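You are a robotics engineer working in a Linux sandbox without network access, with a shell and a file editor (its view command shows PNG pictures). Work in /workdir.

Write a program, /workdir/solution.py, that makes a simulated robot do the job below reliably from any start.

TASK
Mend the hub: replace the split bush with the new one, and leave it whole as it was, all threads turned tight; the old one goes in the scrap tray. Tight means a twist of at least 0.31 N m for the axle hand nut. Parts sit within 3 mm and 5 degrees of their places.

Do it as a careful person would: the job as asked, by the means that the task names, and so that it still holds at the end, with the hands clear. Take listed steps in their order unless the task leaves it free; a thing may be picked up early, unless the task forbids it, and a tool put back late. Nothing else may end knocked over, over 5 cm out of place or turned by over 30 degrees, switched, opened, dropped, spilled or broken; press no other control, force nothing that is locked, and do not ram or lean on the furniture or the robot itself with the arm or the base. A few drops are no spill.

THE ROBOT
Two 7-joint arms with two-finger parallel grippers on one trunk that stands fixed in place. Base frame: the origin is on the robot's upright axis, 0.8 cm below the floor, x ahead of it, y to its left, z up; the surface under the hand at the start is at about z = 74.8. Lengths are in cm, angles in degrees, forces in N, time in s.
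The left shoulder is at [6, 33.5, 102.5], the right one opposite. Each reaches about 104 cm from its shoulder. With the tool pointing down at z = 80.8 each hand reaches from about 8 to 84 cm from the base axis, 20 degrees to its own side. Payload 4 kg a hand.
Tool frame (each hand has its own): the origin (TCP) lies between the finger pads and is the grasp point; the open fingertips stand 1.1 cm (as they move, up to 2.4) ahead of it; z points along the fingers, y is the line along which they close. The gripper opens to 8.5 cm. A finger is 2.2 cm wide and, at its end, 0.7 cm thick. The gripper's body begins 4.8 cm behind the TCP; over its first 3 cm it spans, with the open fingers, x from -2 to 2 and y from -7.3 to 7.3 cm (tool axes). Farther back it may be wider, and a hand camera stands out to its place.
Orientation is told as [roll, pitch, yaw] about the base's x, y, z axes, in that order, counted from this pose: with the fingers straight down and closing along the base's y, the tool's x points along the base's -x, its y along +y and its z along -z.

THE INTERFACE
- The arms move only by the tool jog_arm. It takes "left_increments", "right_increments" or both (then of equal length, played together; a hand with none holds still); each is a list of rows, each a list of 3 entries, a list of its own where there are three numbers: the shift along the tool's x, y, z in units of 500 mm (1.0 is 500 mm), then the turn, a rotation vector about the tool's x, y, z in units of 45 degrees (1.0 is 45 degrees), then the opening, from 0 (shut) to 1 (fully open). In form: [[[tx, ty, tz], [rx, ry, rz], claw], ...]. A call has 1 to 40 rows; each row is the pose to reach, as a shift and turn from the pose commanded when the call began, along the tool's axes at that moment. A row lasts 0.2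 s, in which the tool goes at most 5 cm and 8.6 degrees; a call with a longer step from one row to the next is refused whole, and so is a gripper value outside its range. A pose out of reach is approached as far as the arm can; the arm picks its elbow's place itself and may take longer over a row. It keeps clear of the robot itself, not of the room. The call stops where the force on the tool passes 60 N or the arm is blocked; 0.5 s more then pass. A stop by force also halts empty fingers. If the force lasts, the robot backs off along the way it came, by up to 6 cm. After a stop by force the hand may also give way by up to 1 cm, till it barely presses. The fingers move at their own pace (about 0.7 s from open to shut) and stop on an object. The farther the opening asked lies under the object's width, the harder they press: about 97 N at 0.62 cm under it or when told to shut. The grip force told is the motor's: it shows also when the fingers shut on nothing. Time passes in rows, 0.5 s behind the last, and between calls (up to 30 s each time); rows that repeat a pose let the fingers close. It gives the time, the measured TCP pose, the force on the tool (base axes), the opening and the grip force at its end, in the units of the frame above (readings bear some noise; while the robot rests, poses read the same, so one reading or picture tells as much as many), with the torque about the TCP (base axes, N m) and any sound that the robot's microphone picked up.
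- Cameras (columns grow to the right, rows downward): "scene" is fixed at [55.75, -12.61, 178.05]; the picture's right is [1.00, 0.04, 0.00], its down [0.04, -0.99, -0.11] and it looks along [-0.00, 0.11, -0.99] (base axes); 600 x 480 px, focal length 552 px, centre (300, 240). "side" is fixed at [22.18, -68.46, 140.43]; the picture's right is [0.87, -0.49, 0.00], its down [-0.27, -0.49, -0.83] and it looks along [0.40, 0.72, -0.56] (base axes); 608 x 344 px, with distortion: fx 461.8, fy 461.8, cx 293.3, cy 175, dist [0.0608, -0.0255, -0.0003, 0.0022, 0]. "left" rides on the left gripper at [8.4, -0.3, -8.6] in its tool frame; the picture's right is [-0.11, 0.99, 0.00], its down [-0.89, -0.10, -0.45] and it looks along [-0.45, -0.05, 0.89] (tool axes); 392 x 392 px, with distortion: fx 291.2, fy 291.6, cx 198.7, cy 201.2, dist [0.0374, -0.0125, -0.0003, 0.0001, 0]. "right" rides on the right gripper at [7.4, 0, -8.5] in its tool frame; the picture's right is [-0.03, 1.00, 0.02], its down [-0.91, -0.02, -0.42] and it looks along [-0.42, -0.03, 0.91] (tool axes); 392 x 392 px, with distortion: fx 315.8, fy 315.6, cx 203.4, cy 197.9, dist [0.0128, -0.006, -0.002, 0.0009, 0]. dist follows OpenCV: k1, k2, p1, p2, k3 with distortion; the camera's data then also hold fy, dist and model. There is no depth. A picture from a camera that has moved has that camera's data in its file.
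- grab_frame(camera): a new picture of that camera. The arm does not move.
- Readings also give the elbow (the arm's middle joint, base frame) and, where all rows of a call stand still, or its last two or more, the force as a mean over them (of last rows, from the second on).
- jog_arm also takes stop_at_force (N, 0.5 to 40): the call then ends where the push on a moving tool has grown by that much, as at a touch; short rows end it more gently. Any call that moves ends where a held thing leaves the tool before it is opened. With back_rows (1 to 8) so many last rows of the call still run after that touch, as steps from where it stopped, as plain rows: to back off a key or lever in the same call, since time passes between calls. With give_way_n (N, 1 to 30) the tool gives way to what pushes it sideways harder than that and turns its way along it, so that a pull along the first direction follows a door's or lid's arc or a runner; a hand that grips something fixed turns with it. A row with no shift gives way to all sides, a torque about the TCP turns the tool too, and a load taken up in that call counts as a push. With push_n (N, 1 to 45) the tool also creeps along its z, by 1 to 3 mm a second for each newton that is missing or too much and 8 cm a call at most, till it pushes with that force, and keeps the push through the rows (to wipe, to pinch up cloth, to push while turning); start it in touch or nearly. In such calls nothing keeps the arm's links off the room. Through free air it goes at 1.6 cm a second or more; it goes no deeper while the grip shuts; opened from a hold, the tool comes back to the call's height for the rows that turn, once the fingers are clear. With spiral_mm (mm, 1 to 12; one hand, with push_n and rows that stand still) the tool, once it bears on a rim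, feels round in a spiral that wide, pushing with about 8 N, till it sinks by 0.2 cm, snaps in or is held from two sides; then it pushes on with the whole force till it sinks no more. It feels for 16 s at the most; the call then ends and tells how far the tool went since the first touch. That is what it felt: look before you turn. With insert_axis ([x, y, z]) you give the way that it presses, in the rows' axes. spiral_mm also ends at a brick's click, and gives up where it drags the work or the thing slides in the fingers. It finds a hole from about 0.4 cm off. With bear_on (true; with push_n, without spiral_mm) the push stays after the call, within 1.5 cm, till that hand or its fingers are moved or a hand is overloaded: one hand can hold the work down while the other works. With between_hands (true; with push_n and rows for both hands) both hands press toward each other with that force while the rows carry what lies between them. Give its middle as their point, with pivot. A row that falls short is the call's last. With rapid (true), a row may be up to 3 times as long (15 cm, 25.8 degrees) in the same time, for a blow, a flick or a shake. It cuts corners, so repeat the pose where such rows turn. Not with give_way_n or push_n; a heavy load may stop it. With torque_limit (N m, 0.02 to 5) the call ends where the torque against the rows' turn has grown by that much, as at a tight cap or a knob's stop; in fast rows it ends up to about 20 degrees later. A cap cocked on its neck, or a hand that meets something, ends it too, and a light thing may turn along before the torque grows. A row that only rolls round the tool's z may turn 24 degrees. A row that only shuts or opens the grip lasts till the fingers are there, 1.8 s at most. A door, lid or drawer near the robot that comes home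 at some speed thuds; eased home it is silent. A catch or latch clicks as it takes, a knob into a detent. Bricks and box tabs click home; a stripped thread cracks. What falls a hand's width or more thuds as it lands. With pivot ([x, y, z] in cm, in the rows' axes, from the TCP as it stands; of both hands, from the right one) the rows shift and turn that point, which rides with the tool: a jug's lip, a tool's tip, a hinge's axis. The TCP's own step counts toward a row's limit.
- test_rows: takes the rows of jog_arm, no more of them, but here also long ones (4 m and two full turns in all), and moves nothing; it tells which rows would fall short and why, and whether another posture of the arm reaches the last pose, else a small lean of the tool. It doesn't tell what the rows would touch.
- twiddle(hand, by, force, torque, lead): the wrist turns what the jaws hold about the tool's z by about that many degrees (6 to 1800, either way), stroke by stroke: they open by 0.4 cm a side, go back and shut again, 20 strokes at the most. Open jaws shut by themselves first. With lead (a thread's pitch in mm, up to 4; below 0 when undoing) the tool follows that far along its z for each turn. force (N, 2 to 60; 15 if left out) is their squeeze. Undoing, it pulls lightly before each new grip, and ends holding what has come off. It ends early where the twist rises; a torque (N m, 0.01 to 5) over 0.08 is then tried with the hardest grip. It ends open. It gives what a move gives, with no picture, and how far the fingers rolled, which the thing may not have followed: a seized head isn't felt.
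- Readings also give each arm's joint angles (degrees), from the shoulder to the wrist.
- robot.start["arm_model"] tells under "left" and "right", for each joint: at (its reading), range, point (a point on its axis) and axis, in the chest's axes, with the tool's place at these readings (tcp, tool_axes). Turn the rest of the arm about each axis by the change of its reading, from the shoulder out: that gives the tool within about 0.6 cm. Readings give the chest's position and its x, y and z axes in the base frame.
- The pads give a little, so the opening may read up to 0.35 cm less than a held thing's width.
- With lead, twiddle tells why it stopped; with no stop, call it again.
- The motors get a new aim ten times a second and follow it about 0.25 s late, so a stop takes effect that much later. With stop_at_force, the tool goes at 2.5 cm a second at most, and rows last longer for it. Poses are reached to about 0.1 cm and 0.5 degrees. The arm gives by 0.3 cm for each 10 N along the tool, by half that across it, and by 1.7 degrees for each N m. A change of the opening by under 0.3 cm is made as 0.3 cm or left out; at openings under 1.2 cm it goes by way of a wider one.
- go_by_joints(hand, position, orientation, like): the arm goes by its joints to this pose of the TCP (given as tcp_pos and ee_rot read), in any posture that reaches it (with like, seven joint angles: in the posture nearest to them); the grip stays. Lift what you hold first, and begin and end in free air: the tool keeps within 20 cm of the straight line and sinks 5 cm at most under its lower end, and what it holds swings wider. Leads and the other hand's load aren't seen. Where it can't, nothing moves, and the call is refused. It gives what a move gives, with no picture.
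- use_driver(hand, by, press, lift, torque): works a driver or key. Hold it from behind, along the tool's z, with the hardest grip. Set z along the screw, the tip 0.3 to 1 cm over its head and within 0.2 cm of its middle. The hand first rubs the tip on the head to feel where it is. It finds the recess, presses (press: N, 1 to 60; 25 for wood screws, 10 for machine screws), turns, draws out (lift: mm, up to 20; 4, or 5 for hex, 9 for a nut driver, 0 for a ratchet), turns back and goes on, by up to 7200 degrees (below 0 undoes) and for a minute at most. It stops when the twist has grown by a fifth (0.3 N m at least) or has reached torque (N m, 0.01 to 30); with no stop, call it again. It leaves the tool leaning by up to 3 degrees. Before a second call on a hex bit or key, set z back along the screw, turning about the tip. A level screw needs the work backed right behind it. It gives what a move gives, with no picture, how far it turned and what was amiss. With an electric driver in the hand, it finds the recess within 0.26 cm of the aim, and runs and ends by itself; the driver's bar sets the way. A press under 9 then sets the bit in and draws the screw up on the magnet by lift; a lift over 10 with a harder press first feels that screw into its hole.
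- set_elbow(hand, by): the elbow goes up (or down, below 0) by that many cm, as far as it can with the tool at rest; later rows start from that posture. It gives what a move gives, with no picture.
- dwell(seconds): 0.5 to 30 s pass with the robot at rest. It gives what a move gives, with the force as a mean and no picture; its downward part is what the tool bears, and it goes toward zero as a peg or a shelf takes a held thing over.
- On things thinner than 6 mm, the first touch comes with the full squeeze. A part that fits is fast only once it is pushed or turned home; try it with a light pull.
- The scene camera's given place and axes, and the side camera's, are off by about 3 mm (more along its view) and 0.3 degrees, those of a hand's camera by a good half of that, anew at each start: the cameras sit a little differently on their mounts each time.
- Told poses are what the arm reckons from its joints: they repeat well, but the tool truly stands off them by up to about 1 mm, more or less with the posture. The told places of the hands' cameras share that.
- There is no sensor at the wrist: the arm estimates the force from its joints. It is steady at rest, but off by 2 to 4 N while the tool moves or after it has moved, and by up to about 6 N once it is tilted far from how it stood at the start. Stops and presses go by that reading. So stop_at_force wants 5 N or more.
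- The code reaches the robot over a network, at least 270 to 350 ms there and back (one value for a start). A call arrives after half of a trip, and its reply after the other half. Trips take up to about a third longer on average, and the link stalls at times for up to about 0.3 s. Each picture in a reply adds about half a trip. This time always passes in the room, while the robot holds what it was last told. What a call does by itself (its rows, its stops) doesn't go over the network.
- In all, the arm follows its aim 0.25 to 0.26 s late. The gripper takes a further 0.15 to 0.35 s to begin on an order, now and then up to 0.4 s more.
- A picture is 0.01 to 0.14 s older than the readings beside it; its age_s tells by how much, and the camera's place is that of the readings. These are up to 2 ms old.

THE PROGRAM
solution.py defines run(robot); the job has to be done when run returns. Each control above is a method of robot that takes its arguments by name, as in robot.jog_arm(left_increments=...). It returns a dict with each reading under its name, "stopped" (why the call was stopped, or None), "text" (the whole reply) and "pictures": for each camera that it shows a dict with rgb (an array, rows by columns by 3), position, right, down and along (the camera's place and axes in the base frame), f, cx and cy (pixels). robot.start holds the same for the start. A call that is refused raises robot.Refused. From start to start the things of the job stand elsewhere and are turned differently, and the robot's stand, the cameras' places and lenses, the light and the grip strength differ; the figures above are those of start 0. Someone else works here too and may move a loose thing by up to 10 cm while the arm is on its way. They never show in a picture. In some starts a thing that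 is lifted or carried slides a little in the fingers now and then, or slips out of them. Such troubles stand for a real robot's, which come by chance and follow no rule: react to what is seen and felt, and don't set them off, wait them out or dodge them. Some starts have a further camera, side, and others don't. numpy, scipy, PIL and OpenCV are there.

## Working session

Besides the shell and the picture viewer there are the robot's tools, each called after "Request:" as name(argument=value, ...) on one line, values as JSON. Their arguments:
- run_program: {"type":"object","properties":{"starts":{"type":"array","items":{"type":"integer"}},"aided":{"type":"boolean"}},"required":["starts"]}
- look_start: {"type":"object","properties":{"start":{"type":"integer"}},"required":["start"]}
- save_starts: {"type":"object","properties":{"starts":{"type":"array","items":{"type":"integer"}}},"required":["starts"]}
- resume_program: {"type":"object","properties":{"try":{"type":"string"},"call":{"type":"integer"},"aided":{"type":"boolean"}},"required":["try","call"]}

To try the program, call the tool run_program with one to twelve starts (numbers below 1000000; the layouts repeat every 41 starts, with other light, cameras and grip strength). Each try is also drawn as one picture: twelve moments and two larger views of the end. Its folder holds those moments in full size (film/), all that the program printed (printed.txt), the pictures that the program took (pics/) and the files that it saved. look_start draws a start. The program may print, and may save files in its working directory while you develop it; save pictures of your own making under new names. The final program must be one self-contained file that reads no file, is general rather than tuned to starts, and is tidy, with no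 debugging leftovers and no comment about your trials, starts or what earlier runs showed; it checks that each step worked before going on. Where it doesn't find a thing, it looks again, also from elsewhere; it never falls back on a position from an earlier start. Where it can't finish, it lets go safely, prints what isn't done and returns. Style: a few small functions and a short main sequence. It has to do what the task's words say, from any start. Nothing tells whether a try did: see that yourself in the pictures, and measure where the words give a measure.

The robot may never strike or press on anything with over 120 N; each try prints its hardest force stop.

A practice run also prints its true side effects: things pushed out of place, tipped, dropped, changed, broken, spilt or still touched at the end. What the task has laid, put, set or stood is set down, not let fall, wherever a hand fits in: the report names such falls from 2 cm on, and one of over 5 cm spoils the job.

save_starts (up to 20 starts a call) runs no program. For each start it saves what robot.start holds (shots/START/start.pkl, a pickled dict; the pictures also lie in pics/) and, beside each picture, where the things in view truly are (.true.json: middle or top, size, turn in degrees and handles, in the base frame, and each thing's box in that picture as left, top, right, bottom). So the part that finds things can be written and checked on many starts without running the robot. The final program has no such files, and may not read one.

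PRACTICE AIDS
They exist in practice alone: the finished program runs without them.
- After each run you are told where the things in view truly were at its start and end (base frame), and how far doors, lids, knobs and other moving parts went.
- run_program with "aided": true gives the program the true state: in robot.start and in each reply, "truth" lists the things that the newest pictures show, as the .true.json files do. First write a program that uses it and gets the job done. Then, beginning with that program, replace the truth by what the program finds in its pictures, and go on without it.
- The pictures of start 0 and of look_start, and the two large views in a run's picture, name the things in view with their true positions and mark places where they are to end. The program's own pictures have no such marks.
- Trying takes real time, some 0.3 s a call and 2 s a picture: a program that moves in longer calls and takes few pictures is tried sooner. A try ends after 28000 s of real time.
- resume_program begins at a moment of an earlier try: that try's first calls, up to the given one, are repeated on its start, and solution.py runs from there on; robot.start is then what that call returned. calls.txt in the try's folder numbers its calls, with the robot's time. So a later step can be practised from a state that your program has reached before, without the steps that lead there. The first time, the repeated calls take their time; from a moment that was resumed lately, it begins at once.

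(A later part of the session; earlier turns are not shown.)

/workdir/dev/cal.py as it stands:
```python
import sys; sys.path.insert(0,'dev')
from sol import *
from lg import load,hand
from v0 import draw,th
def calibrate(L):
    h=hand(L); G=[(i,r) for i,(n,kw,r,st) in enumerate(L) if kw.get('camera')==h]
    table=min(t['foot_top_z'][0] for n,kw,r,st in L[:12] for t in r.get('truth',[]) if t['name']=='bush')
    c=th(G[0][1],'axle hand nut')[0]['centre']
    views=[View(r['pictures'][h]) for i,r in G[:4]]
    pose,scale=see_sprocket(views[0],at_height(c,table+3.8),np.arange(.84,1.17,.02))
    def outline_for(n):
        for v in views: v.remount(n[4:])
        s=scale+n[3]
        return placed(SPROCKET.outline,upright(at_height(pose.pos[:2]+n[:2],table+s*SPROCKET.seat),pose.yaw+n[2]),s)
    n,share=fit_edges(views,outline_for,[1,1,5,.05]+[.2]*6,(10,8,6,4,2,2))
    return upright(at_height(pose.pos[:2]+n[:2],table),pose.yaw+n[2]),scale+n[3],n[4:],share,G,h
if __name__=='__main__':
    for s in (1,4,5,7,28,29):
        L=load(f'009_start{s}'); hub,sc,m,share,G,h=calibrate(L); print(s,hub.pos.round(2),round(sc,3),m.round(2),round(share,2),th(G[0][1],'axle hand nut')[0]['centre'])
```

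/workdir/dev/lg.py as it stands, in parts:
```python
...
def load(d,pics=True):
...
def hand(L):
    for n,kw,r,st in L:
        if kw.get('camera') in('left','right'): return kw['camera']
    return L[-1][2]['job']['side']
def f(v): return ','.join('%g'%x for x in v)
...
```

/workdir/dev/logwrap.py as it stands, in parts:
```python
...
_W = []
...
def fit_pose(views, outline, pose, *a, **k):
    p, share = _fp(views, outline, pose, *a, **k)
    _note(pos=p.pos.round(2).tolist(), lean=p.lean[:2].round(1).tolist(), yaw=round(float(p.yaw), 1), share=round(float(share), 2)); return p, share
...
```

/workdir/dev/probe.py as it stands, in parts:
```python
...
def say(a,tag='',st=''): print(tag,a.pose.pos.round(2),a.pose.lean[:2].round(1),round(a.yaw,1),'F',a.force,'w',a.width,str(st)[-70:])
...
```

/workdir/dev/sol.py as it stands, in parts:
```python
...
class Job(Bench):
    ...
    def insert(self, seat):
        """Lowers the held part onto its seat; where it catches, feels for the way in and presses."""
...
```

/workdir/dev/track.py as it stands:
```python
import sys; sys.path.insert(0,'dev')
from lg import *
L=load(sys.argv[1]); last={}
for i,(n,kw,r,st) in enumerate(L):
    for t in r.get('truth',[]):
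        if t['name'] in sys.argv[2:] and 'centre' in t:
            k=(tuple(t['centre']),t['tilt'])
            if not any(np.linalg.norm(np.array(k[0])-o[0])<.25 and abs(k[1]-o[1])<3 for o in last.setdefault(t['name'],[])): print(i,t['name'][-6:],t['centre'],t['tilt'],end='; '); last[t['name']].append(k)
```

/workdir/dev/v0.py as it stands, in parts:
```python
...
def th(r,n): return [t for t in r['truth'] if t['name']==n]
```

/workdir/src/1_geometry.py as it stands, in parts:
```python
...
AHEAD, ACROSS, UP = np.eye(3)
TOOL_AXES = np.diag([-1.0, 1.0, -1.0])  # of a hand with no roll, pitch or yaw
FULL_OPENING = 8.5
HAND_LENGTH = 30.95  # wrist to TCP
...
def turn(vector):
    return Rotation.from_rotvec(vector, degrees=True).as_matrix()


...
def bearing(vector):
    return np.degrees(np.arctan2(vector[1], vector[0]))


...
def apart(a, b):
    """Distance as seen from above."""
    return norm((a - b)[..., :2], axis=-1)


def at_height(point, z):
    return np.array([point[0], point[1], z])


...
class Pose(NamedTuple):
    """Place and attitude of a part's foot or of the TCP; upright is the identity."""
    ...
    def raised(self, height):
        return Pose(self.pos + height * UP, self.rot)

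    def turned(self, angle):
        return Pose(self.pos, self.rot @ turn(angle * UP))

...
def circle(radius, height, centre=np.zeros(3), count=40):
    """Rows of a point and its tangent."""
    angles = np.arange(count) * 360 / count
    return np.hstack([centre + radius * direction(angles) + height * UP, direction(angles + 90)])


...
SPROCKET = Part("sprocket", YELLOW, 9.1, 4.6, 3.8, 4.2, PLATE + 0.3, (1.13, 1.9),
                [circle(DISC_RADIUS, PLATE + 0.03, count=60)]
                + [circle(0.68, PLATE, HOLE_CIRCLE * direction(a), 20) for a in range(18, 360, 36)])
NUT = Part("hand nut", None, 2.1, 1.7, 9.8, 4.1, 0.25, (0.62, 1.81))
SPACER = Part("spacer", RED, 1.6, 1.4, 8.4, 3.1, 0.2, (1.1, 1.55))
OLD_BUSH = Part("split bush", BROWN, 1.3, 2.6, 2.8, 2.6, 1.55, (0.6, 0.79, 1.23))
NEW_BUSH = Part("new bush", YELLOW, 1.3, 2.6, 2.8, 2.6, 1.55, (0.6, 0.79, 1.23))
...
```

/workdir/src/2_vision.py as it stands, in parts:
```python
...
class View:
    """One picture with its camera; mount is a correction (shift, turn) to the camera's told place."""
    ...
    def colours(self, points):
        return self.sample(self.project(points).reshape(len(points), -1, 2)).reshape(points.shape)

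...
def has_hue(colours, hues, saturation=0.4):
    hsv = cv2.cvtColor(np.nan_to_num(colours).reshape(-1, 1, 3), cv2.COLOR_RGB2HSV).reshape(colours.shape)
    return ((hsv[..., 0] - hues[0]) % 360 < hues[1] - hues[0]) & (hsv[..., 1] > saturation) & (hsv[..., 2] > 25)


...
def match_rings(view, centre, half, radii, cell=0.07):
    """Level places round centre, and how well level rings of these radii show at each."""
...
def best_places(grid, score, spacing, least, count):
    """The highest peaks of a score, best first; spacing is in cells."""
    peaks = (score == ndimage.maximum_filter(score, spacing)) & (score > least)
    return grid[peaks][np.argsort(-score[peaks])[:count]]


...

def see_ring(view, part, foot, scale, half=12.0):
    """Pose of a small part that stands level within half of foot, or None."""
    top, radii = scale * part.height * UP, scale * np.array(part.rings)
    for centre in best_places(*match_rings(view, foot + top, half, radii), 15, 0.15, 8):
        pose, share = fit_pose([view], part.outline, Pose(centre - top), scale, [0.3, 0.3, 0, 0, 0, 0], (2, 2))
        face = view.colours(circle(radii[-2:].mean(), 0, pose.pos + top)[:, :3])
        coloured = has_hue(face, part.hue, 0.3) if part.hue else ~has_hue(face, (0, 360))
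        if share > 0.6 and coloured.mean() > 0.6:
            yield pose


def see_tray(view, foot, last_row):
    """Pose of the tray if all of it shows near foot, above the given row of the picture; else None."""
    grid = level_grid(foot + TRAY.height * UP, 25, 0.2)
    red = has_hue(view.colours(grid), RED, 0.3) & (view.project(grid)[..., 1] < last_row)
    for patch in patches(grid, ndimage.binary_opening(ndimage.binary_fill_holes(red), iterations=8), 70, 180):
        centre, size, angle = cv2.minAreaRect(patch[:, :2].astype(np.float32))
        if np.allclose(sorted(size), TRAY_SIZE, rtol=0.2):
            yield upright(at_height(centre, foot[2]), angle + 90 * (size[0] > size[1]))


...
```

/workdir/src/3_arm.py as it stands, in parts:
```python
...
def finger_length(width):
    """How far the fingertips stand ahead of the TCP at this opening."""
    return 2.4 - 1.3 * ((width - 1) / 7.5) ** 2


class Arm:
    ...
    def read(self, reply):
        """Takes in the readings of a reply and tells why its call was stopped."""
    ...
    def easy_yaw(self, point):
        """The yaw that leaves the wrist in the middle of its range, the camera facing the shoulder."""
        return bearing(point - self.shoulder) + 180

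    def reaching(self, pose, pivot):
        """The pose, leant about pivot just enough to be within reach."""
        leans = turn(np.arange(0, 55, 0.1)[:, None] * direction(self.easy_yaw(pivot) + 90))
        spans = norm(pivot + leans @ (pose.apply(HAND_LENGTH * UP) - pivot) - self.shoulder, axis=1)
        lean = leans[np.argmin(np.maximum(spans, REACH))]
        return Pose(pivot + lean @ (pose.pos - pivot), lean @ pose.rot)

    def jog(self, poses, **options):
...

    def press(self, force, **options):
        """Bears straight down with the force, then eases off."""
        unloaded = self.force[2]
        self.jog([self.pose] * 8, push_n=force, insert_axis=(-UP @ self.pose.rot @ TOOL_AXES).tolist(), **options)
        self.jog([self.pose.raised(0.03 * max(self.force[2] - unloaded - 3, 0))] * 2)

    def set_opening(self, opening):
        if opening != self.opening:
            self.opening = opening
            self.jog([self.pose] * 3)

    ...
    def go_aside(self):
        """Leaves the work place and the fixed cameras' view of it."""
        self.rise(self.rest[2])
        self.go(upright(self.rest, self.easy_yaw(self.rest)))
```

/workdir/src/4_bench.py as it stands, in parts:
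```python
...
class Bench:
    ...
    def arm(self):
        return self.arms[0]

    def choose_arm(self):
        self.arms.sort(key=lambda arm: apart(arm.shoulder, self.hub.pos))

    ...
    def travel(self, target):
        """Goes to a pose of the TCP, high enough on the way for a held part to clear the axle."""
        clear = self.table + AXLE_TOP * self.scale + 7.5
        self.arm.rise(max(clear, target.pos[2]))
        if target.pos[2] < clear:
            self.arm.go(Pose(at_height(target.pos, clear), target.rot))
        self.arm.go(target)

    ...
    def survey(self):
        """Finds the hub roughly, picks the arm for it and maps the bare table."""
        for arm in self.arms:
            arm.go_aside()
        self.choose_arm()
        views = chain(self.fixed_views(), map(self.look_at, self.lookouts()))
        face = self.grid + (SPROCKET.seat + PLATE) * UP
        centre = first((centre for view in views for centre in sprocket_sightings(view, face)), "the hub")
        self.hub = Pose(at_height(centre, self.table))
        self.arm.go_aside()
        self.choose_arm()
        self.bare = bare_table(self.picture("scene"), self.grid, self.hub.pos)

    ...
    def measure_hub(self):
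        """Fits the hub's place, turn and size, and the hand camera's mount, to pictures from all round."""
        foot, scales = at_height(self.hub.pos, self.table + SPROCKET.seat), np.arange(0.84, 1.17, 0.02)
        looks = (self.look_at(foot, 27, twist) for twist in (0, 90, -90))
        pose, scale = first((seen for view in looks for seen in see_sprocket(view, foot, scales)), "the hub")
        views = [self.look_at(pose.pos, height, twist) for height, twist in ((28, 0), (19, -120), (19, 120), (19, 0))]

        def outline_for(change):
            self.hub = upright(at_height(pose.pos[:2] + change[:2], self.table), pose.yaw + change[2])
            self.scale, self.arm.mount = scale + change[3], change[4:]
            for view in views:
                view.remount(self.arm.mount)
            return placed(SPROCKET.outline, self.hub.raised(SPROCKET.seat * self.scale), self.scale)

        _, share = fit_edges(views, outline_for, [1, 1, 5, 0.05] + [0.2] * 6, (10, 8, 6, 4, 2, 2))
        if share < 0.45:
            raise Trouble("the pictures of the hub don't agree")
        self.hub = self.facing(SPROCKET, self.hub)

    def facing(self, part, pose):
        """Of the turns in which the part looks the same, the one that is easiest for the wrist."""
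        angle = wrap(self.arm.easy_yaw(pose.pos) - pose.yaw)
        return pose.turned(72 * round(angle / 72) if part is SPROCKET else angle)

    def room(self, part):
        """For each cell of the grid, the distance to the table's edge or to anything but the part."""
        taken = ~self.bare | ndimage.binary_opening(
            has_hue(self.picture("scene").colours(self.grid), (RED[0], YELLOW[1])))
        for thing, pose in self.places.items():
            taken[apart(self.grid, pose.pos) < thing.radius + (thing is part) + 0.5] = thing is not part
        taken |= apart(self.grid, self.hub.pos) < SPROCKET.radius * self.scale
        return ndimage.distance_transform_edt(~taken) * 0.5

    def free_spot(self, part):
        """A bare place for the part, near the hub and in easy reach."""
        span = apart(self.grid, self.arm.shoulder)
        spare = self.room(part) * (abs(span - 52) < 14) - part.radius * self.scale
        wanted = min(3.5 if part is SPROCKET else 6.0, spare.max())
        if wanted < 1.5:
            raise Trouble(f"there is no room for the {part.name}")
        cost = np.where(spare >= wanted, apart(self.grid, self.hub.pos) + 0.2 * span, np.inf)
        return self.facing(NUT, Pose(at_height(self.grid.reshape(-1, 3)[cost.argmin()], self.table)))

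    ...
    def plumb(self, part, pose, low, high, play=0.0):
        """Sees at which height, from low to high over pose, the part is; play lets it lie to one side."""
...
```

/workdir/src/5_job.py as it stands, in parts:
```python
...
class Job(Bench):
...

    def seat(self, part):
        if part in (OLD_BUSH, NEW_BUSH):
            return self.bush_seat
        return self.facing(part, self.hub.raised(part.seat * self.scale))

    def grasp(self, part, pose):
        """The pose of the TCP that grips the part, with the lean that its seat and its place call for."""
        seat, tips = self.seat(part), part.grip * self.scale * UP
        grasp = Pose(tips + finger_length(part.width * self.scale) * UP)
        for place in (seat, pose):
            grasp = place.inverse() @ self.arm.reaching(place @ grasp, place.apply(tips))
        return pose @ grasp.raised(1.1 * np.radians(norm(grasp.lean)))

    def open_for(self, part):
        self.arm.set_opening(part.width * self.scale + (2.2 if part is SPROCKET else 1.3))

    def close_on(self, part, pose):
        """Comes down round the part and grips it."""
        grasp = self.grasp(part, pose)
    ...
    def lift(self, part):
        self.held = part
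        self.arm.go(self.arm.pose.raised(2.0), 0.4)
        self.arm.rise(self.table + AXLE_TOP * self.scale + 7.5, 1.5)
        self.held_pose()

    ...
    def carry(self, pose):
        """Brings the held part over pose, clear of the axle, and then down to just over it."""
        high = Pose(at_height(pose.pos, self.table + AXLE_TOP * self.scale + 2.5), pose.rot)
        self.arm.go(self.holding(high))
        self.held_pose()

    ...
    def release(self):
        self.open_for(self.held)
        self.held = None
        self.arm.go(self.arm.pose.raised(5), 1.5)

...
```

View /workdir/pics/m.png

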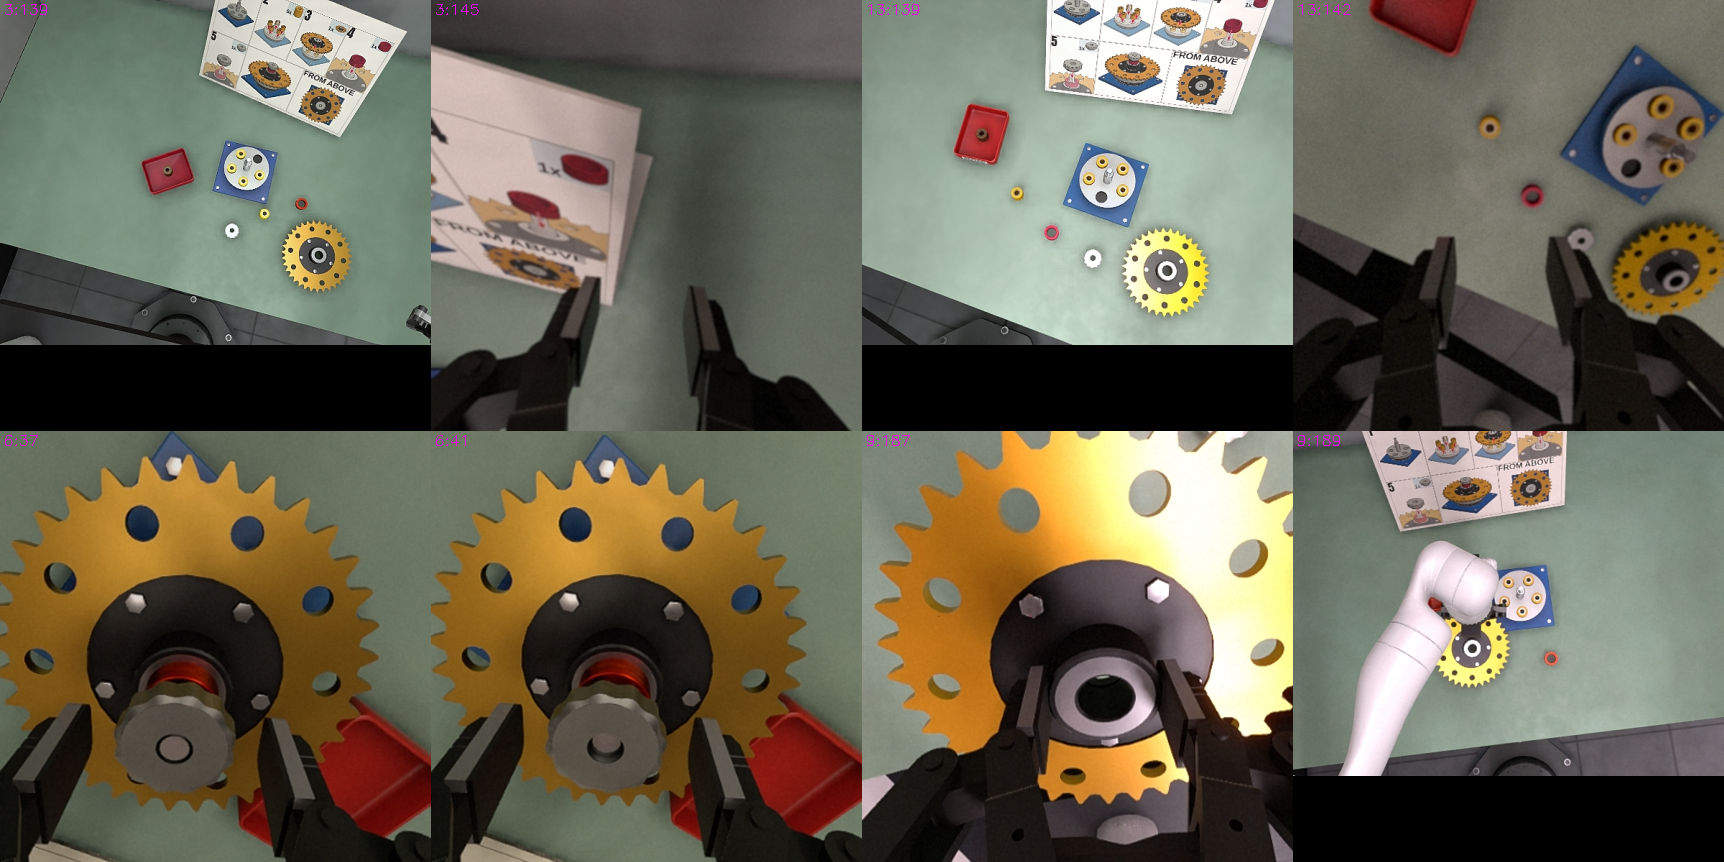

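```bash
cd /workdir && cat > dev/e9.py <<'E'
from cal import *
import glob
P={'axle hand nut':NUT,'axle spacer':SPACER,'bush':NEW_BUSH,'split bush':OLD_BUSH}
R={}
for d in sorted(glob.glob('runs/01[12]_*')):
    L=load(d); h=hand(L)
    for i,(n,kw,r,st) in enumerate(L):
        if kw.get('camera')!=h or 'plumb' in st or 'measure_hub' in st: continue
        J=r['job']; v=View(r['pictures'][h],J['mount']); sc=J['scale']; tcp=np.array(r[h+'_tcp_pos']); high=tcp[2]-J['table']>22
        for name,part in P.items():
            T=[np.array(t['centre']) for t in th(r,name) if 'centre' in t]
            for c in T:
                if c[2]>J['table']+2 or apart(c,tcp)>12: continue
                top=sc*part.height*UP; radii=sc*np.array(part.rings); g,s=match_rings(v,at_height(tcp,J['table'])+top,13,radii)
                for q in best_places(g,s,15,.1,8):
                    score=s[apart(g,q)<.01][0]
                    pose,share=fit_pose([v],part.outline,Pose(q-top),sc,[.3,.3,0,0,0,0],(2,2))
                    face=v.colours(circle(radii[-2:].mean(),0,q)[:,:3]); col=(has_hue(face,part.hue,.3) if part.hue else ~has_hue(face,(0,360))).mean()
                    true=apart(q,c)<.5
                    if not true and (col<.6 or min(apart(q,t) for t in T)<2.5 or apart(q,J['hub'][0])<7.5): continue
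                    R.setdefault((name,high,true),[]).append((round(float(score),2),round(float(share),2),round(float(col),1),d[14:],i))
for k in sorted(R):
    a=np.array([x[:3] for x in R[k]]); print(k[0],'high' if k[1] else 'low',k[2],len(a),np.percentile(a,[0,10,50,90,100],axis=0).T.round(2).tolist(), sorted(R[k],key=lambda x:x[1]*(1 if k[2] else -1))[:2])
E
python3 dev/e9.py
```

```text
axle hand nut low False 21 [[0.16, 0.17, 0.18, 0.23, 0.26], [0.1, 0.16, 0.29, 0.35, 0.38], [0.6, 0.7, 1.0, 1.0, 1.0]] [(0.23, 0.38, 1.0, '1', 212), (0.26, 0.37, 1.0, '10', 155)]
axle hand nut low True 11 [[0.39, 0.41, 0.75, 0.83, 0.91], [0.58, 0.59, 0.9, 0.96, 0.99], [1.0, 1.0, 1.0, 1.0, 1.0]] [(0.39, 0.58, 1.0, '6', 244), (0.41, 0.59, 1.0, '1', 212)]
axle hand nut high False 4 [[0.21, 0.22, 0.28, 0.51, 0.61], [0.2, 0.23, 0.32, 0.35, 0.36], [0.7, 0.7, 0.7, 0.91, 1.0]] [(0.61, 0.36, 1.0, '13', 198), (0.26, 0.34, 0.7, '1', 235)]
axle hand nut high True 19 [[0.76, 0.85, 0.95, 0.96, 0.96], [0.56, 0.66, 0.86, 0.93, 0.93], [1.0, 1.0, 1.0, 1.0, 1.0]] [(0.96, 0.56, 1.0, '3', 141), (0.96, 0.56, 1.0, '3', 156)]
axle spacer low False 8 [[0.13, 0.13, 0.22, 0.3, 0.31], [0.07, 0.08, 0.17, 0.31, 0.34], [0.7, 0.7, 0.9, 1.0, 1.0]] [(0.3, 0.34, 0.8, '10', 155), (0.31, 0.3, 1.0, '29', 150)]
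axle spacer low True 10 [[0.9, 0.9, 0.93, 0.98, 0.98], [0.64, 0.7, 0.83, 0.94, 0.98], [1.0, 1.0, 1.0, 1.0, 1.0]] [(0.9, 0.64, 1.0, '29', 203), (0.92, 0.71, 1.0, '10', 207)]
axle spacer high False 19 [[0.12, 0.13, 0.3, 0.32, 0.34], [0.19, 0.22, 0.37, 0.47, 0.49], [0.7, 0.8, 1.0, 1.0, 1.0]] [(0.28, 0.49, 0.8, '29', 146), (0.25, 0.47, 0.8, '29', 139)]
axle spacer high True 19 [[0.83, 0.83, 0.89, 0.97, 0.97], [0.74, 0.77, 0.93, 1.0, 1.0], [1.0, 1.0, 1.0, 1.0, 1.0]] [(0.89, 0.74, 1.0, '3', 141), (0.83, 0.75, 1.0, '6', 211)]
bush low False 13 [[0.23, 0.28, 0.54, 0.62, 0.63], [0.23, 0.25, 0.3, 0.35, 0.37], [0.6, 0.6, 1.0, 1.0, 1.0]] [(0.63, 0.37, 1.0, '29', 143), (0.31, 0.36, 0.6, '0', 149)]
bush low True 9 [[0.86, 0.87, 0.91, 0.95, 0.97], [0.57, 0.69, 0.76, 0.86, 0.94], [1.0, 1.0, 1.0, 1.0, 1.0]] [(0.86, 0.57, 1.0, '29', 150), (0.93, 0.72, 1.0, '11', 144)]
bush high False 33 [[0.24, 0.43, 0.64, 0.65, 0.84], [0.28, 0.33, 0.36, 0.43, 0.91], [0.6, 0.8, 1.0, 1.0, 1.0]] [(0.84, 0.91, 1.0, '0', 145), (0.83, 0.88, 0.8, '0', 140)]
bush high True 23 [[0.78, 0.82, 0.93, 0.95, 0.96], [0.39, 0.43, 0.67, 0.89, 0.96], [1.0, 1.0, 1.0, 1.0, 1.0]] [(0.79, 0.39, 1.0, '13', 114), (0.91, 0.41, 1.0, '3', 141)]
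split bush high False 5 [[0.31, 0.44, 0.65, 0.88, 0.95], [0.35, 0.37, 0.4, 0.63, 0.76], [0.6, 0.64, 1.0, 1.0, 1.0]] [(0.95, 0.76, 1.0, '0', 140), (0.78, 0.43, 1.0, '13', 136)]
split bush high True 10 [[0.63, 0.74, 0.84, 0.85, 0.86], [0.43, 0.48, 0.88, 0.93, 0.94], [0.8, 0.98, 1.0, 1.0, 1.0]] [(0.75, 0.43, 0.8, '3', 136), (0.63, 0.48, 1.0, '13', 136)]
```

```bash
cd /workdir && cat > dev/stat.py <<'E'
import sys; sys.path.insert(0,'dev')
from lg import *
R={}
for d in sorted(sum((glob.glob('runs/'+a+'_*') for a in sys.argv[1:]),[])):
    L=load(d,False); h=hand(L)
    for i,(n,kw,r,st) in enumerate(L):
        if 'plumb' not in st or 'truth' not in r: continue
        b=max([x for x in r['notes'] if 'share' in x],key=lambda x:x['share'])
        T=[(np.linalg.norm(np.array([*t['centre'][:2],t['foot_top_z'][0]])-b['pos']),k) for k,t in enumerate(r['truth']) if 'centre' in t]
        if not T: continue
        t=r['truth'][min(T)[1]]; e=b['pos']-np.array([*t['centre'][:2],t['foot_top_z'][0]])
        if t['name'][0]=='p': e[:2]+=.08*np.array([np.cos(np.radians(t['yaw'])),np.sin(np.radians(t['yaw']))])
        R.setdefault((t['name'],st[st.index('plumb')-1]),[]).append((b['share'],np.hypot(*e[:2]),e[2],d[14:],i))
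for k in sorted(R):
    a=np.array([x[:3] for x in R[k]]); p=lambda c,q:f(np.percentile(a[:,c],q).round(2))
    print(*k,len(a),'share',p(0,[0,10,50]),'xy',p(1,[50,90,100]),'z',p(2,[0,10,50,90,100]),'low',[x[3]+':'+str(x[4]) for x in sorted(R[k])[:2]],'far',[x[3]+':'+str(x[4]) for x in sorted(R[k],key=lambda x:-x[1]-abs(x[2]))[:2]])
E
mv dev/stat.py dev/stats.py; python3 dev/stats.py 011 012
cat > dev/slides.py <<'E'
import sys; sys.path.insert(0,'dev')
from lg import *
N={'sprocket':'pinned sprocket','hand nut':'axle hand nut','spacer':'axle spacer','split bush':'split bush','new bush':'bush'}
for d in sorted(sum((glob.glob('runs/'+a+'_*') for a in sys.argv[1:]),[])):
    L=load(d,False); h=hand(L); last=None; out=[]
    for i,(n,kw,r,st) in enumerate(L):
        held=r.get('job',{}).get('held')
        if not held or r['job']['opening']: last=None; continue
        if n=='grab_frame': continue
        R=Rot.from_euler('xyz',r[h+'_ee_rot'],degrees=True).as_matrix(); tcp=np.array(r[h+'_tcp_pos'])
        T=[t for t in r.get('truth',[]) if t['name']==N[held] and 'centre' in t]
        if 'left the tool' in (r['stopped'] or ''): out.append(f"{i} DROP {held} in {st[-4]} h={tcp[2]-r['job']['table']:.0f} dhub={np.linalg.norm((tcp-r['job']['hub'][0])[:2]):.0f} dt={r['t']-t0:.0f} ->{[(t['centre'],t['tilt']) for t in T][:1]}"); last=None; continue
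        if not T: continue
        t=min(T,key=lambda t:np.linalg.norm(t['centre']-tcp)); o=R.T@(t['centre']-tcp)
        if np.linalg.norm(o)>6: continue
        if last is None: t0=L[i-1][2]['t']
        if last is not None and np.linalg.norm(o-last)>.2: out.append(f"{i} {held} {st[-4][:6]} dt={r['t']-t0:.0f} d={f((R@(o-last)).round(1))} tilt {t['tilt']}")
        last=o
    if out: print(d[5:],'; '.join(out))
E
python3 dev/slides.py 011 012; python3 dev/track.py 011_start29 bush | cut -c1-400; echo; python3 dev/lg.py 011_start29 138 143;  python3 dev/lg.py 012_start9 167 172
```

```text
axle hand nut close_on 24 share 0.77,0.81,0.86 xy 0.07,0.18,0.2 z -0.07,-0.02,0.04,0.14,0.26 low ['3:45', '1:45'] far ['5:45', '0:46']
axle hand nut fit 4 share 0.91,0.91,0.94 xy 0.11,0.2,0.21 z -0.12,-0.11,-0.06,0.01,0.03 low ['1:259', '0:250'] far ['11:242', '0:250']
axle hand nut held_pose 85 share 0.12,0.78,0.86 xy 0.09,0.18,16.84 z -0.07,-0.02,0.06,0.18,14.73 low ['9:191', '0:56'] far ['9:191', '5:60']
axle hand nut nut_on_axle 79 share 0.24,0.57,0.76 xy 0.07,0.17,0.21 z -0.12,-0.07,0.05,0.18,0.37 low ['6:41', '6:37'] far ['0:263', '11:253']
axle spacer close_on 20 share 0.51,0.58,0.7 xy 0.09,0.17,0.23 z -0.08,-0.05,0.02,0.06,0.13 low ['3:70', '5:69'] far ['5:69', '6:220']
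axle spacer fit 7 share 0.64,0.69,0.8 xy 0.09,0.16,0.17 z -0.04,-0.03,0.1,0.13,0.14 low ['10:227', '29:222'] far ['6:237', '10:227']
axle spacer held_pose 69 share 0.29,0.67,0.81 xy 0.11,0.19,0.24 z -0.44,-0.05,0.02,0.12,0.18 low ['10:259', '10:224'] far ['10:259', '5:75']
bush close_on 8 share 0.74,0.79,0.82 xy 0.1,0.14,0.17 z -0.04,-0.01,0.02,0.06,0.08 low ['11:148', '1:155'] far ['11:148', '0:153']
bush fit 8 share 0.62,0.66,0.76 xy 0.12,0.16,0.16 z -0.1,-0.09,0,0.12,0.22 low ['11:164', '1:174'] far ['11:164', '9:165']
bush held_pose 34 share 0.73,0.77,0.83 xy 0.1,0.17,0.17 z -0.09,-0.04,0.01,0.07,0.09 low ['11:161', '6:179'] far ['29:159', '0:158']
pinned sprocket close_on 21 share 0.48,0.58,0.77 xy 0.09,0.16,0.2 z -0.05,-0.04,0.01,0.06,0.11 low ['5:87', '6:102'] far ['5:87', '6:102']
pinned sprocket fit 7 share 0.84,0.85,0.86 xy 0.08,0.18,0.23 z -0.04,-0.03,0.03,0.07,0.08 low ['11:190', '7:198'] far ['11:190', '0:195']
pinned sprocket held_pose 66 share 0.46,0.76,0.83 xy 0.09,0.17,0.2 z -0.08,-0.01,0.08,0.16,0.42 low ['9:187', '6:205'] far ['29:186', '29:90']
split bush close_on 12 share 0.71,0.71,0.78 xy 0.11,0.18,0.19 z -0.02,0,0.03,0.07,0.07 low ['6:136', '2:124'] far ['0:124', '11:119']
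split bush held_pose 30 share 0.75,0.75,0.83 xy 0.11,0.21,0.31 z -0.09,-0.06,0.02,0.26,0.41 low ['3:123', '11:122'] far ['13:128', '13:131']
011_start1 94 sprocket carry dt=14 d=-0,0,-0.6 tilt 0; 96 sprocket set_do dt=16 d=-0,-0,-0.5 tilt 0; 190 sprocket carry dt=10 d=-0,-0,-0.6 tilt 0
011_start29 124 split bush travel dt=14 d=0.1,0.1,0.1 tilt 4
012_start10 257 hand nut fit dt=60 d=0,-0,3.1 tilt 0; 260 hand nut rise dt=66 d=0.8,-0.2,-0.9 tilt 0; 261 hand nut rise dt=69 d=0.3,-0.1,-0.3 tilt 0
012_start11 152 new bush carry dt=12 d=0.2,-0.1,0 tilt 0
012_start6 260 hand nut carry dt=11 d=-0.2,-0,-0.1 tilt 0
012_start9 186 sprocket rise dt=6 d=-0,0.1,-0.6 tilt 0; 188 DROP sprocket in carry h=20 dhub=12 dt=9 ->[([54.6, 14.0, 76.9], 13)]
0 bush [64.8, 16.9, 75.4] 0; 102 bush [65.5, 0.8, 78.1] 0; 102 bush [68.9, -2.4, 78.1] 0; 102 bush [72.1, 4.4, 78.1] 0; 102 bush [67.5, 5.0, 78.1] 0; 155 bush [64.8, 16.9, 77.4] 0; 156 bush [64.7, 16.8, 90.6] 0; 158 bush [72.8, -0.1, 89.5] 4; 160 bush [72.9, -0.1, 87.5] 3; 161 bush [73.0, -0.1, 80.4] 1; 163 bush [72.9, -0.1, 80.1] 0; 165 bush [72.9, -0.1, 78.1] 0; 

== 011_start29 left scale 0.967 table 74.10
138 457 pick_up>find>look_at>travel>go 65.18,17.06,105.89 R -0.3,-0.3,164.5 F 0.4,0.4,-0.3 w 3.85  
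139 fit>pick_up>find>look_at PIC le 64.8,16.79,74.1 ln 0,0 sh 0.65
140 fit>pick_up>room PIC sc
141 462 fit>pick_up>travel>go 64.73,16.58,93.16 R -2.2,-3.9,74.3 F 0.3,-1.3,0.9 w 3.85  
142 464 fit>pick_up>travel>go 64.61,16.65,82.99 R -1.9,-3.9,74.2 F 1.5,-1,-0.4 w 3.85  
143 fit>pick_up PIC le 64.78,16.69,74.1 ln 0,0 sh 0.55 the new bush has been moved
== 012_start9 left scale 1.023 table 73.76
167 538 pick_up>find>look_at>travel>go 43.02,25.73,105.8 R -0.3,0,168.4 F 0.8,-0.4,-0.9 w 3.93  
168 fit>pick_up>find>look_at PIC le 43.04,25.77,73.78 ln 0.1,0.1 sh 1.0
169 fit>pick_up>room PIC sc
170 542 fit>pick_up>travel>go 43,25.72,93.51 R 0.3,-0.2,168.4 F -0.5,-0.4,0.3 w 3.93  
171 543 fit>pick_up>travel>go 43.08,25.75,83.84 R -0.2,-0.1,168.3 F 1.9,-0.5,-0.9 w 3.93  
172 fit>pick_up PIC le 47.19,29.28,73.83 ln -0,-0.1 sh 0.85 the sprocket has been moved
```

```bash
cd /workdir && python3 - <<'E'
def sub(fn,*pairs):
    s=open(fn).read()
    for a,b in zip(pairs[::2],pairs[1::2]):
        assert s.count(a)==1,(fn,a,s.count(a)); s=s.replace(a,b)
    open(fn,'w').write(s)
def between(fn,a,b,new):
    s=open(fn).read(); i=s.index(a); j=s.index(b,i+1) if b else len(s); open(fn,'w').write(s[:i]+new+s[j:])
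open('dev/ed.py','w').write('''def sub(fn,*pairs):
    s=open(fn).read()
    for a,b in zip(pairs[::2],pairs[1::2]):
        assert s.count(a)==1,(fn,a,s.count(a)); s=s.replace(a,b)
    open(fn,'w').write(s)
def between(fn,a,b,new):
    s=open(fn).read(); i=s.index(a); j=s.index(b,i+1) if b else len(s); open(fn,'w').write(s[:i]+new+s[j:])
G,V,A,B,J=['/workdir/src/'+f for f in('1_geometry.py','2_vision.py','3_arm.py','4_bench.py','5_job.py')]
''')
G,V,A,B,J=['/workdir/src/'+f for f in('1_geometry.py','2_vision.py','3_arm.py','4_bench.py','5_job.py')]
between(V,'def see_ring(','def see_tray(','''def see_ring(view, part, foot, scale):
    """Yields poses at which a small part shows, standing level within 13 cm of foot."""
    top, radii = scale * part.height * UP, scale * np.array(part.rings)
    for centre in best_places(*match_rings(view, foot + top, 13, radii), 15, 0.6, 8):
        face = view.colours(circle(radii[-2:].mean(), 0, centre)[:, :3])
        coloured = has_hue(face, part.hue, 0.3) if part.hue else ~has_hue(face, (0, 360))
        if coloured.mean() > 0.6:
            yield Pose(centre - top)


''')
between(A,'    def press(','    def set_opening(','''    def push(self, poses, force, **options):
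        """Goes through the poses while bearing straight down with the force; below zero it pulls up."""
        axis = -np.sign(force) * UP @ self.pose.rot @ TOOL_AXES
        self.jog(poses, push_n=abs(force), insert_axis=axis.tolist(), **options)

    def press(self, force, **options):
        """Bears down with the force, then eases off."""
        unloaded = self.force[2]
        self.push([self.pose] * 8, force, **options)
        self.jog([self.pose.raised(0.03 * max(self.force[2] - unloaded - 3, 0))] * 2)

    def shift_elbow(self, rise):
        self.read(self.robot.set_elbow(hand=self.side, by=rise))

    def unwind(self):
        """Takes the posture that has the elbow on top and the joints far from their ends."""
        heading = bearing(self.pose.pos - self.shoulder)
        angles = Rotation.from_matrix(self.pose.rot).as_euler("xyz", degrees=True)
        self.read(self.robot.go_by_joints(hand=self.side, position=self.pose.pos.tolist(),
                                          orientation=angles.tolist(), like=[heading, 0, 0, 105, 0, 75, 0]))

''')
between(B,'    def facing(','    def room(','''    def facing(self, pose):
        """The pose, turned about its own axis to the yaw that is easiest for the wrist."""
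        return pose.turned(self.arm.easy_yaw(pose.pos) - pose.yaw)

''')
sub(B,'''        self.hub = self.facing(SPROCKET, self.hub)
''','',
'''        self.choose_arm()
        self.bare =''','''        self.choose_arm()
        self.arm.unwind()
        self.bare =''',
'''        spare = self.room(part) * (abs(span - 52) < 14) - part.radius * self.scale
''','''        in_reach = (span > (51 if part is SPROCKET else 38)) & (span < 66)
        spare = self.room(part) * in_reach - part.radius * self.scale
''','self.facing(NUT, Pose(at_h','self.facing(Pose(at_h')
between(J,'    def seat(','    def open_for(','''    def seat(self, part):
        if part in (OLD_BUSH, NEW_BUSH):
            return self.bush_seat
        seat = self.hub.raised(part.seat * self.scale)
        return seat if part is SPROCKET else self.facing(seat)

    def grasp(self, part, pose):
        """The pose of the TCP that grips the part. The hand leans back as far as it must to reach the part
        and its seat; for the heavy sprocket it leans well back, which spares the shoulder's strength."""
        if part is SPROCKET:
            pose, pitch = self.facing(pose), np.clip(2 * (apart(pose.pos, self.arm.shoulder) - 30), 0, 40)
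        else:
            pitch = max(norm(self.arm.reaching(Pose(foot + 5 * UP), foot).lean) for foot in (pose.pos, self.seat(part).pos))
        corner = FINGER_WIDTH / 2 * np.sin(np.radians(pitch))
        tips = Pose(part.grip * self.scale * UP + corner * (UP - AHEAD), turn(pitch * ACROSS))
        return self.arm.reaching(pose @ tips @ Pose(finger_length(part.width * self.scale) * UP), pose.pos)

''')
sub(G,'FULL_OPENING = 8.5','FULL_OPENING, FINGER_WIDTH = 8.5, 2.2')
E
python3 dev/lg.py 012_start5 79 86 | cut -c1-70
cat > dev/b.py <<'E'
def body(job):
    a=job.arm
    def s(t):
        r=_W[0].log[-1][2] if a.side+'_elbow' in _W[0].log[-1][2] else _W[0].log[-2][2]
        say(a,t); print('   ',r[a.side+'_joint angles'],r[a.side+'_elbow'],r['t'],[(t['centre'],t['tilt']) for t in r['truth'] if t['name'][0]=='p'])
    a.go_aside(); s('aside'); a.unwind(); s('unwound')
    seat=job.seat(SPROCKET); job.open_for(SPROCKET); job.travel(job.grasp(SPROCKET,seat).raised(4)); s('over')
    a.shift_elbow(-15); s('elbow'); print(_W[0].log[-1][2]['stopped'])
    job.close_on(SPROCKET,seat); s('grip'); job.lift(SPROCKET); s('lifted')
    spot=job.free_spot(SPROCKET).turned(job.hold.yaw); job.carry(spot); s('carried'); job.carry(seat); s('back'); job.insert(seat); s('in'); job.release(); s('off'); print(job.plumb(SPROCKET,seat,-.4,1.6,.05).pos-seat.pos)
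    a.shift_elbow(30); s('elbow')
E
python3 dev/probe.py 012_start5 80 dev/b.py
```

```text
== 012_start5 right scale 1.026 table 73.31
79 394 n>release>open_for>set_opening 50.9,-1.75,75.79 R 0.1,-0.1,-144
80 396 emove>park>set_down>release>go 50.89,-1.8,80.82 R 0.1,-0.1,-144
81 398 _from_hub>open_for>set_opening 50.9,-1.85,80.77 R -0.2,0,-144.8
82 400 e>take_from_hub>travel>rise>go 50.97,-1.86,93.19 R -0.2,-0.1,-1
83 402 remove>take_from_hub>travel>go 67.79,-2.44,92.97 R 0,-0.4,-165.
84 404 remove>take_from_hub>travel>go 67.91,-2.47,86.38 R 0.1,0.1,-165
85 407 ve>take_from_hub>close_on>feel 67.82,-2.48,82.35 R 0.1,0.1,-165
86 409 _from_hub>close_on>set_opening 67.83,-2.5,82.38 R 0.1,0.1,-165.
```

Request:
resume_program(try="012_start5", call=80, aided=true)

```text
start 5: the program ran to its end; ended at 489 s after 37 calls; force stops 0; side effects: none; picture: runs/017_start5/film.png
truly, at the start (base frame, cm): bush middle [70.3, -13.2, 74.6], turned 132.0 degrees; pinned sprocket middle [67.9, -2.6, 79.5], turned -76.0 degrees; axle spacer middle [67.9, -2.5, 82.5], turned -76.0 degrees; axle hand nut middle [67.9, -2.5, 84.1], turned -76.0 degrees; cush scrap top [72.4, 12.4, 73.6], turned 80.0 degrees
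truly, at the end (base frame, cm): bush middle [70.3, -13.2, 74.6], turned 132.0 degrees; pinned sprocket middle [67.9, -2.6, 79.5], turned -78.0 degrees; axle spacer middle [50.9, -1.8, 74.0], turned -68.0 degrees; axle hand nut middle [53.2, -11.9, 74.1], turned 50.0 degrees; cush scrap top [72.4, 12.4, 73.6], turned 80.0 degrees; scrap tray middle [72.4, 12.4, 74.7], turned 80.0 degrees; rear hub leaflet middle [98.7, -3.5, 85.7], turned -67.0 degrees
aside [ 32.98 -47.93 105.82] [ 0.3 -0.1] 152.2 F [-0.1  1.7  0.9] w 4.52 
    [1.1, -0.2, 30.7, 104.5, -0.2, 75.8, 1.9] [6.2, -33.57, 144.6] 405.1 [([67.9, -2.6, 79.5], 0)]
unwound [ 32.97 -47.96 105.82] [ 0.2 -0. ] 152.3 F [-0.2  1.1  1. ] w 4.52 
    [1.1, -0.2, 30.7, 104.5, -0.1, 75.8, 2.0] [6.2, -33.57, 144.6] 407.6 [([67.9, -2.6, 79.5], 0)]
over [67.24 -2.89 86.55] [ 17.8 -35.9] 206.5 F [-2.3  1.3  0.1] w 6.53 
    [25.7, 41.4, -0.3, 97.9, -13.9, 0.7, 14.5] [31.29, -21.39, 134.08] 416.2 [([67.9, -2.6, 79.5], 0)]
elbow [67.23 -2.85 86.55] [ 17.8 -35.7] 206.3 F [-0.8  3.4  1.5] w 6.53 
    [62.6, 57.6, 65.1, 99.3, -102.1, 44.1, 75.0] [23.29, -1.6, 124.5] 421.5 [([67.9, -2.6, 79.5], 0)]
None
grip [67.28 -2.81 82.61] [ 18.1 -35.6] 206.7 F [-1.1  2.4  1. ] w 4.35 
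    [61.6, 62.1, 63.3, 100.1, -109.6, 44.7, 80.5] [24.62, -0.51, 121.71] 426.6 [([67.9, -2.6, 79.5], 0)]
lifted [67.21 -2.81 93.12] [ 17.8 -35.9] 206.4 F [ -2.3   3.4 -12.2] w 4.35 
    [64.8, 52.1, 70.0, 96.4, -90.5, 46.2, 65.5] [21.21, -3.02, 127.91] 435.4 [([67.9, -2.6, 90.0], 1)]
carried [ 61.71 -25.98  93.39] [  6.1 -39. ] 187.7 F [ -0.1   2.9 -12.3] w 4.35 
    [56.3, 43.5, 78.3, 118.9, -95.8, 47.2, 82.6] [23.19, -9.11, 132.62] 440.3 [([62.3, -26.0, 90.2], 0)]
back [67.55 -2.74 93.59] [ 17.8 -34.8] 207.3 F [ -1.    2.2 -13.5] w 4.35 
    [64.0, 52.3, 70.5, 94.3, -88.1, 48.1, 63.6] [21.61, -3.2, 127.81] 444.7 [([68.2, -2.6, 90.4], 0)]
in [67.28 -2.75 82.62] [ 18.2 -36.1] 206.8 F [-0.6 -3.1 -7.4] w 4.32 
    [60.8, 60.6, 60.6, 100.5, -110.3, 42.2, 82.8] [24.7, -1.2, 122.69] 477.6 [([67.9, -2.6, 79.5], 0)]
off [67.3  -2.59 87.49] [ 19.6 -35.8] 207.0 F [-1.   3.6  1.4] w 6.55 
    [60.7, 54.7, 61.7, 99.4, -101.7, 42.5, 77.6] [23.72, -3.18, 126.3] 485.7 [([67.9, -2.6, 79.5], 0)]
[-0.0786216  -0.02763759 -0.02115157]
elbow [67.34 -2.67 87.51] [ 19.5 -35.3] 206.9 F [-2.1  2.6  0.8] w 6.55 
    [39.6, 41.8, 22.7, 98.1, -88.2, 15.6, 81.3] [28.09, -15.5, 133.69] 489.0 [([67.9, -2.6, 79.5], 0)]
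cpu 3 calls 38 presses [30]
```

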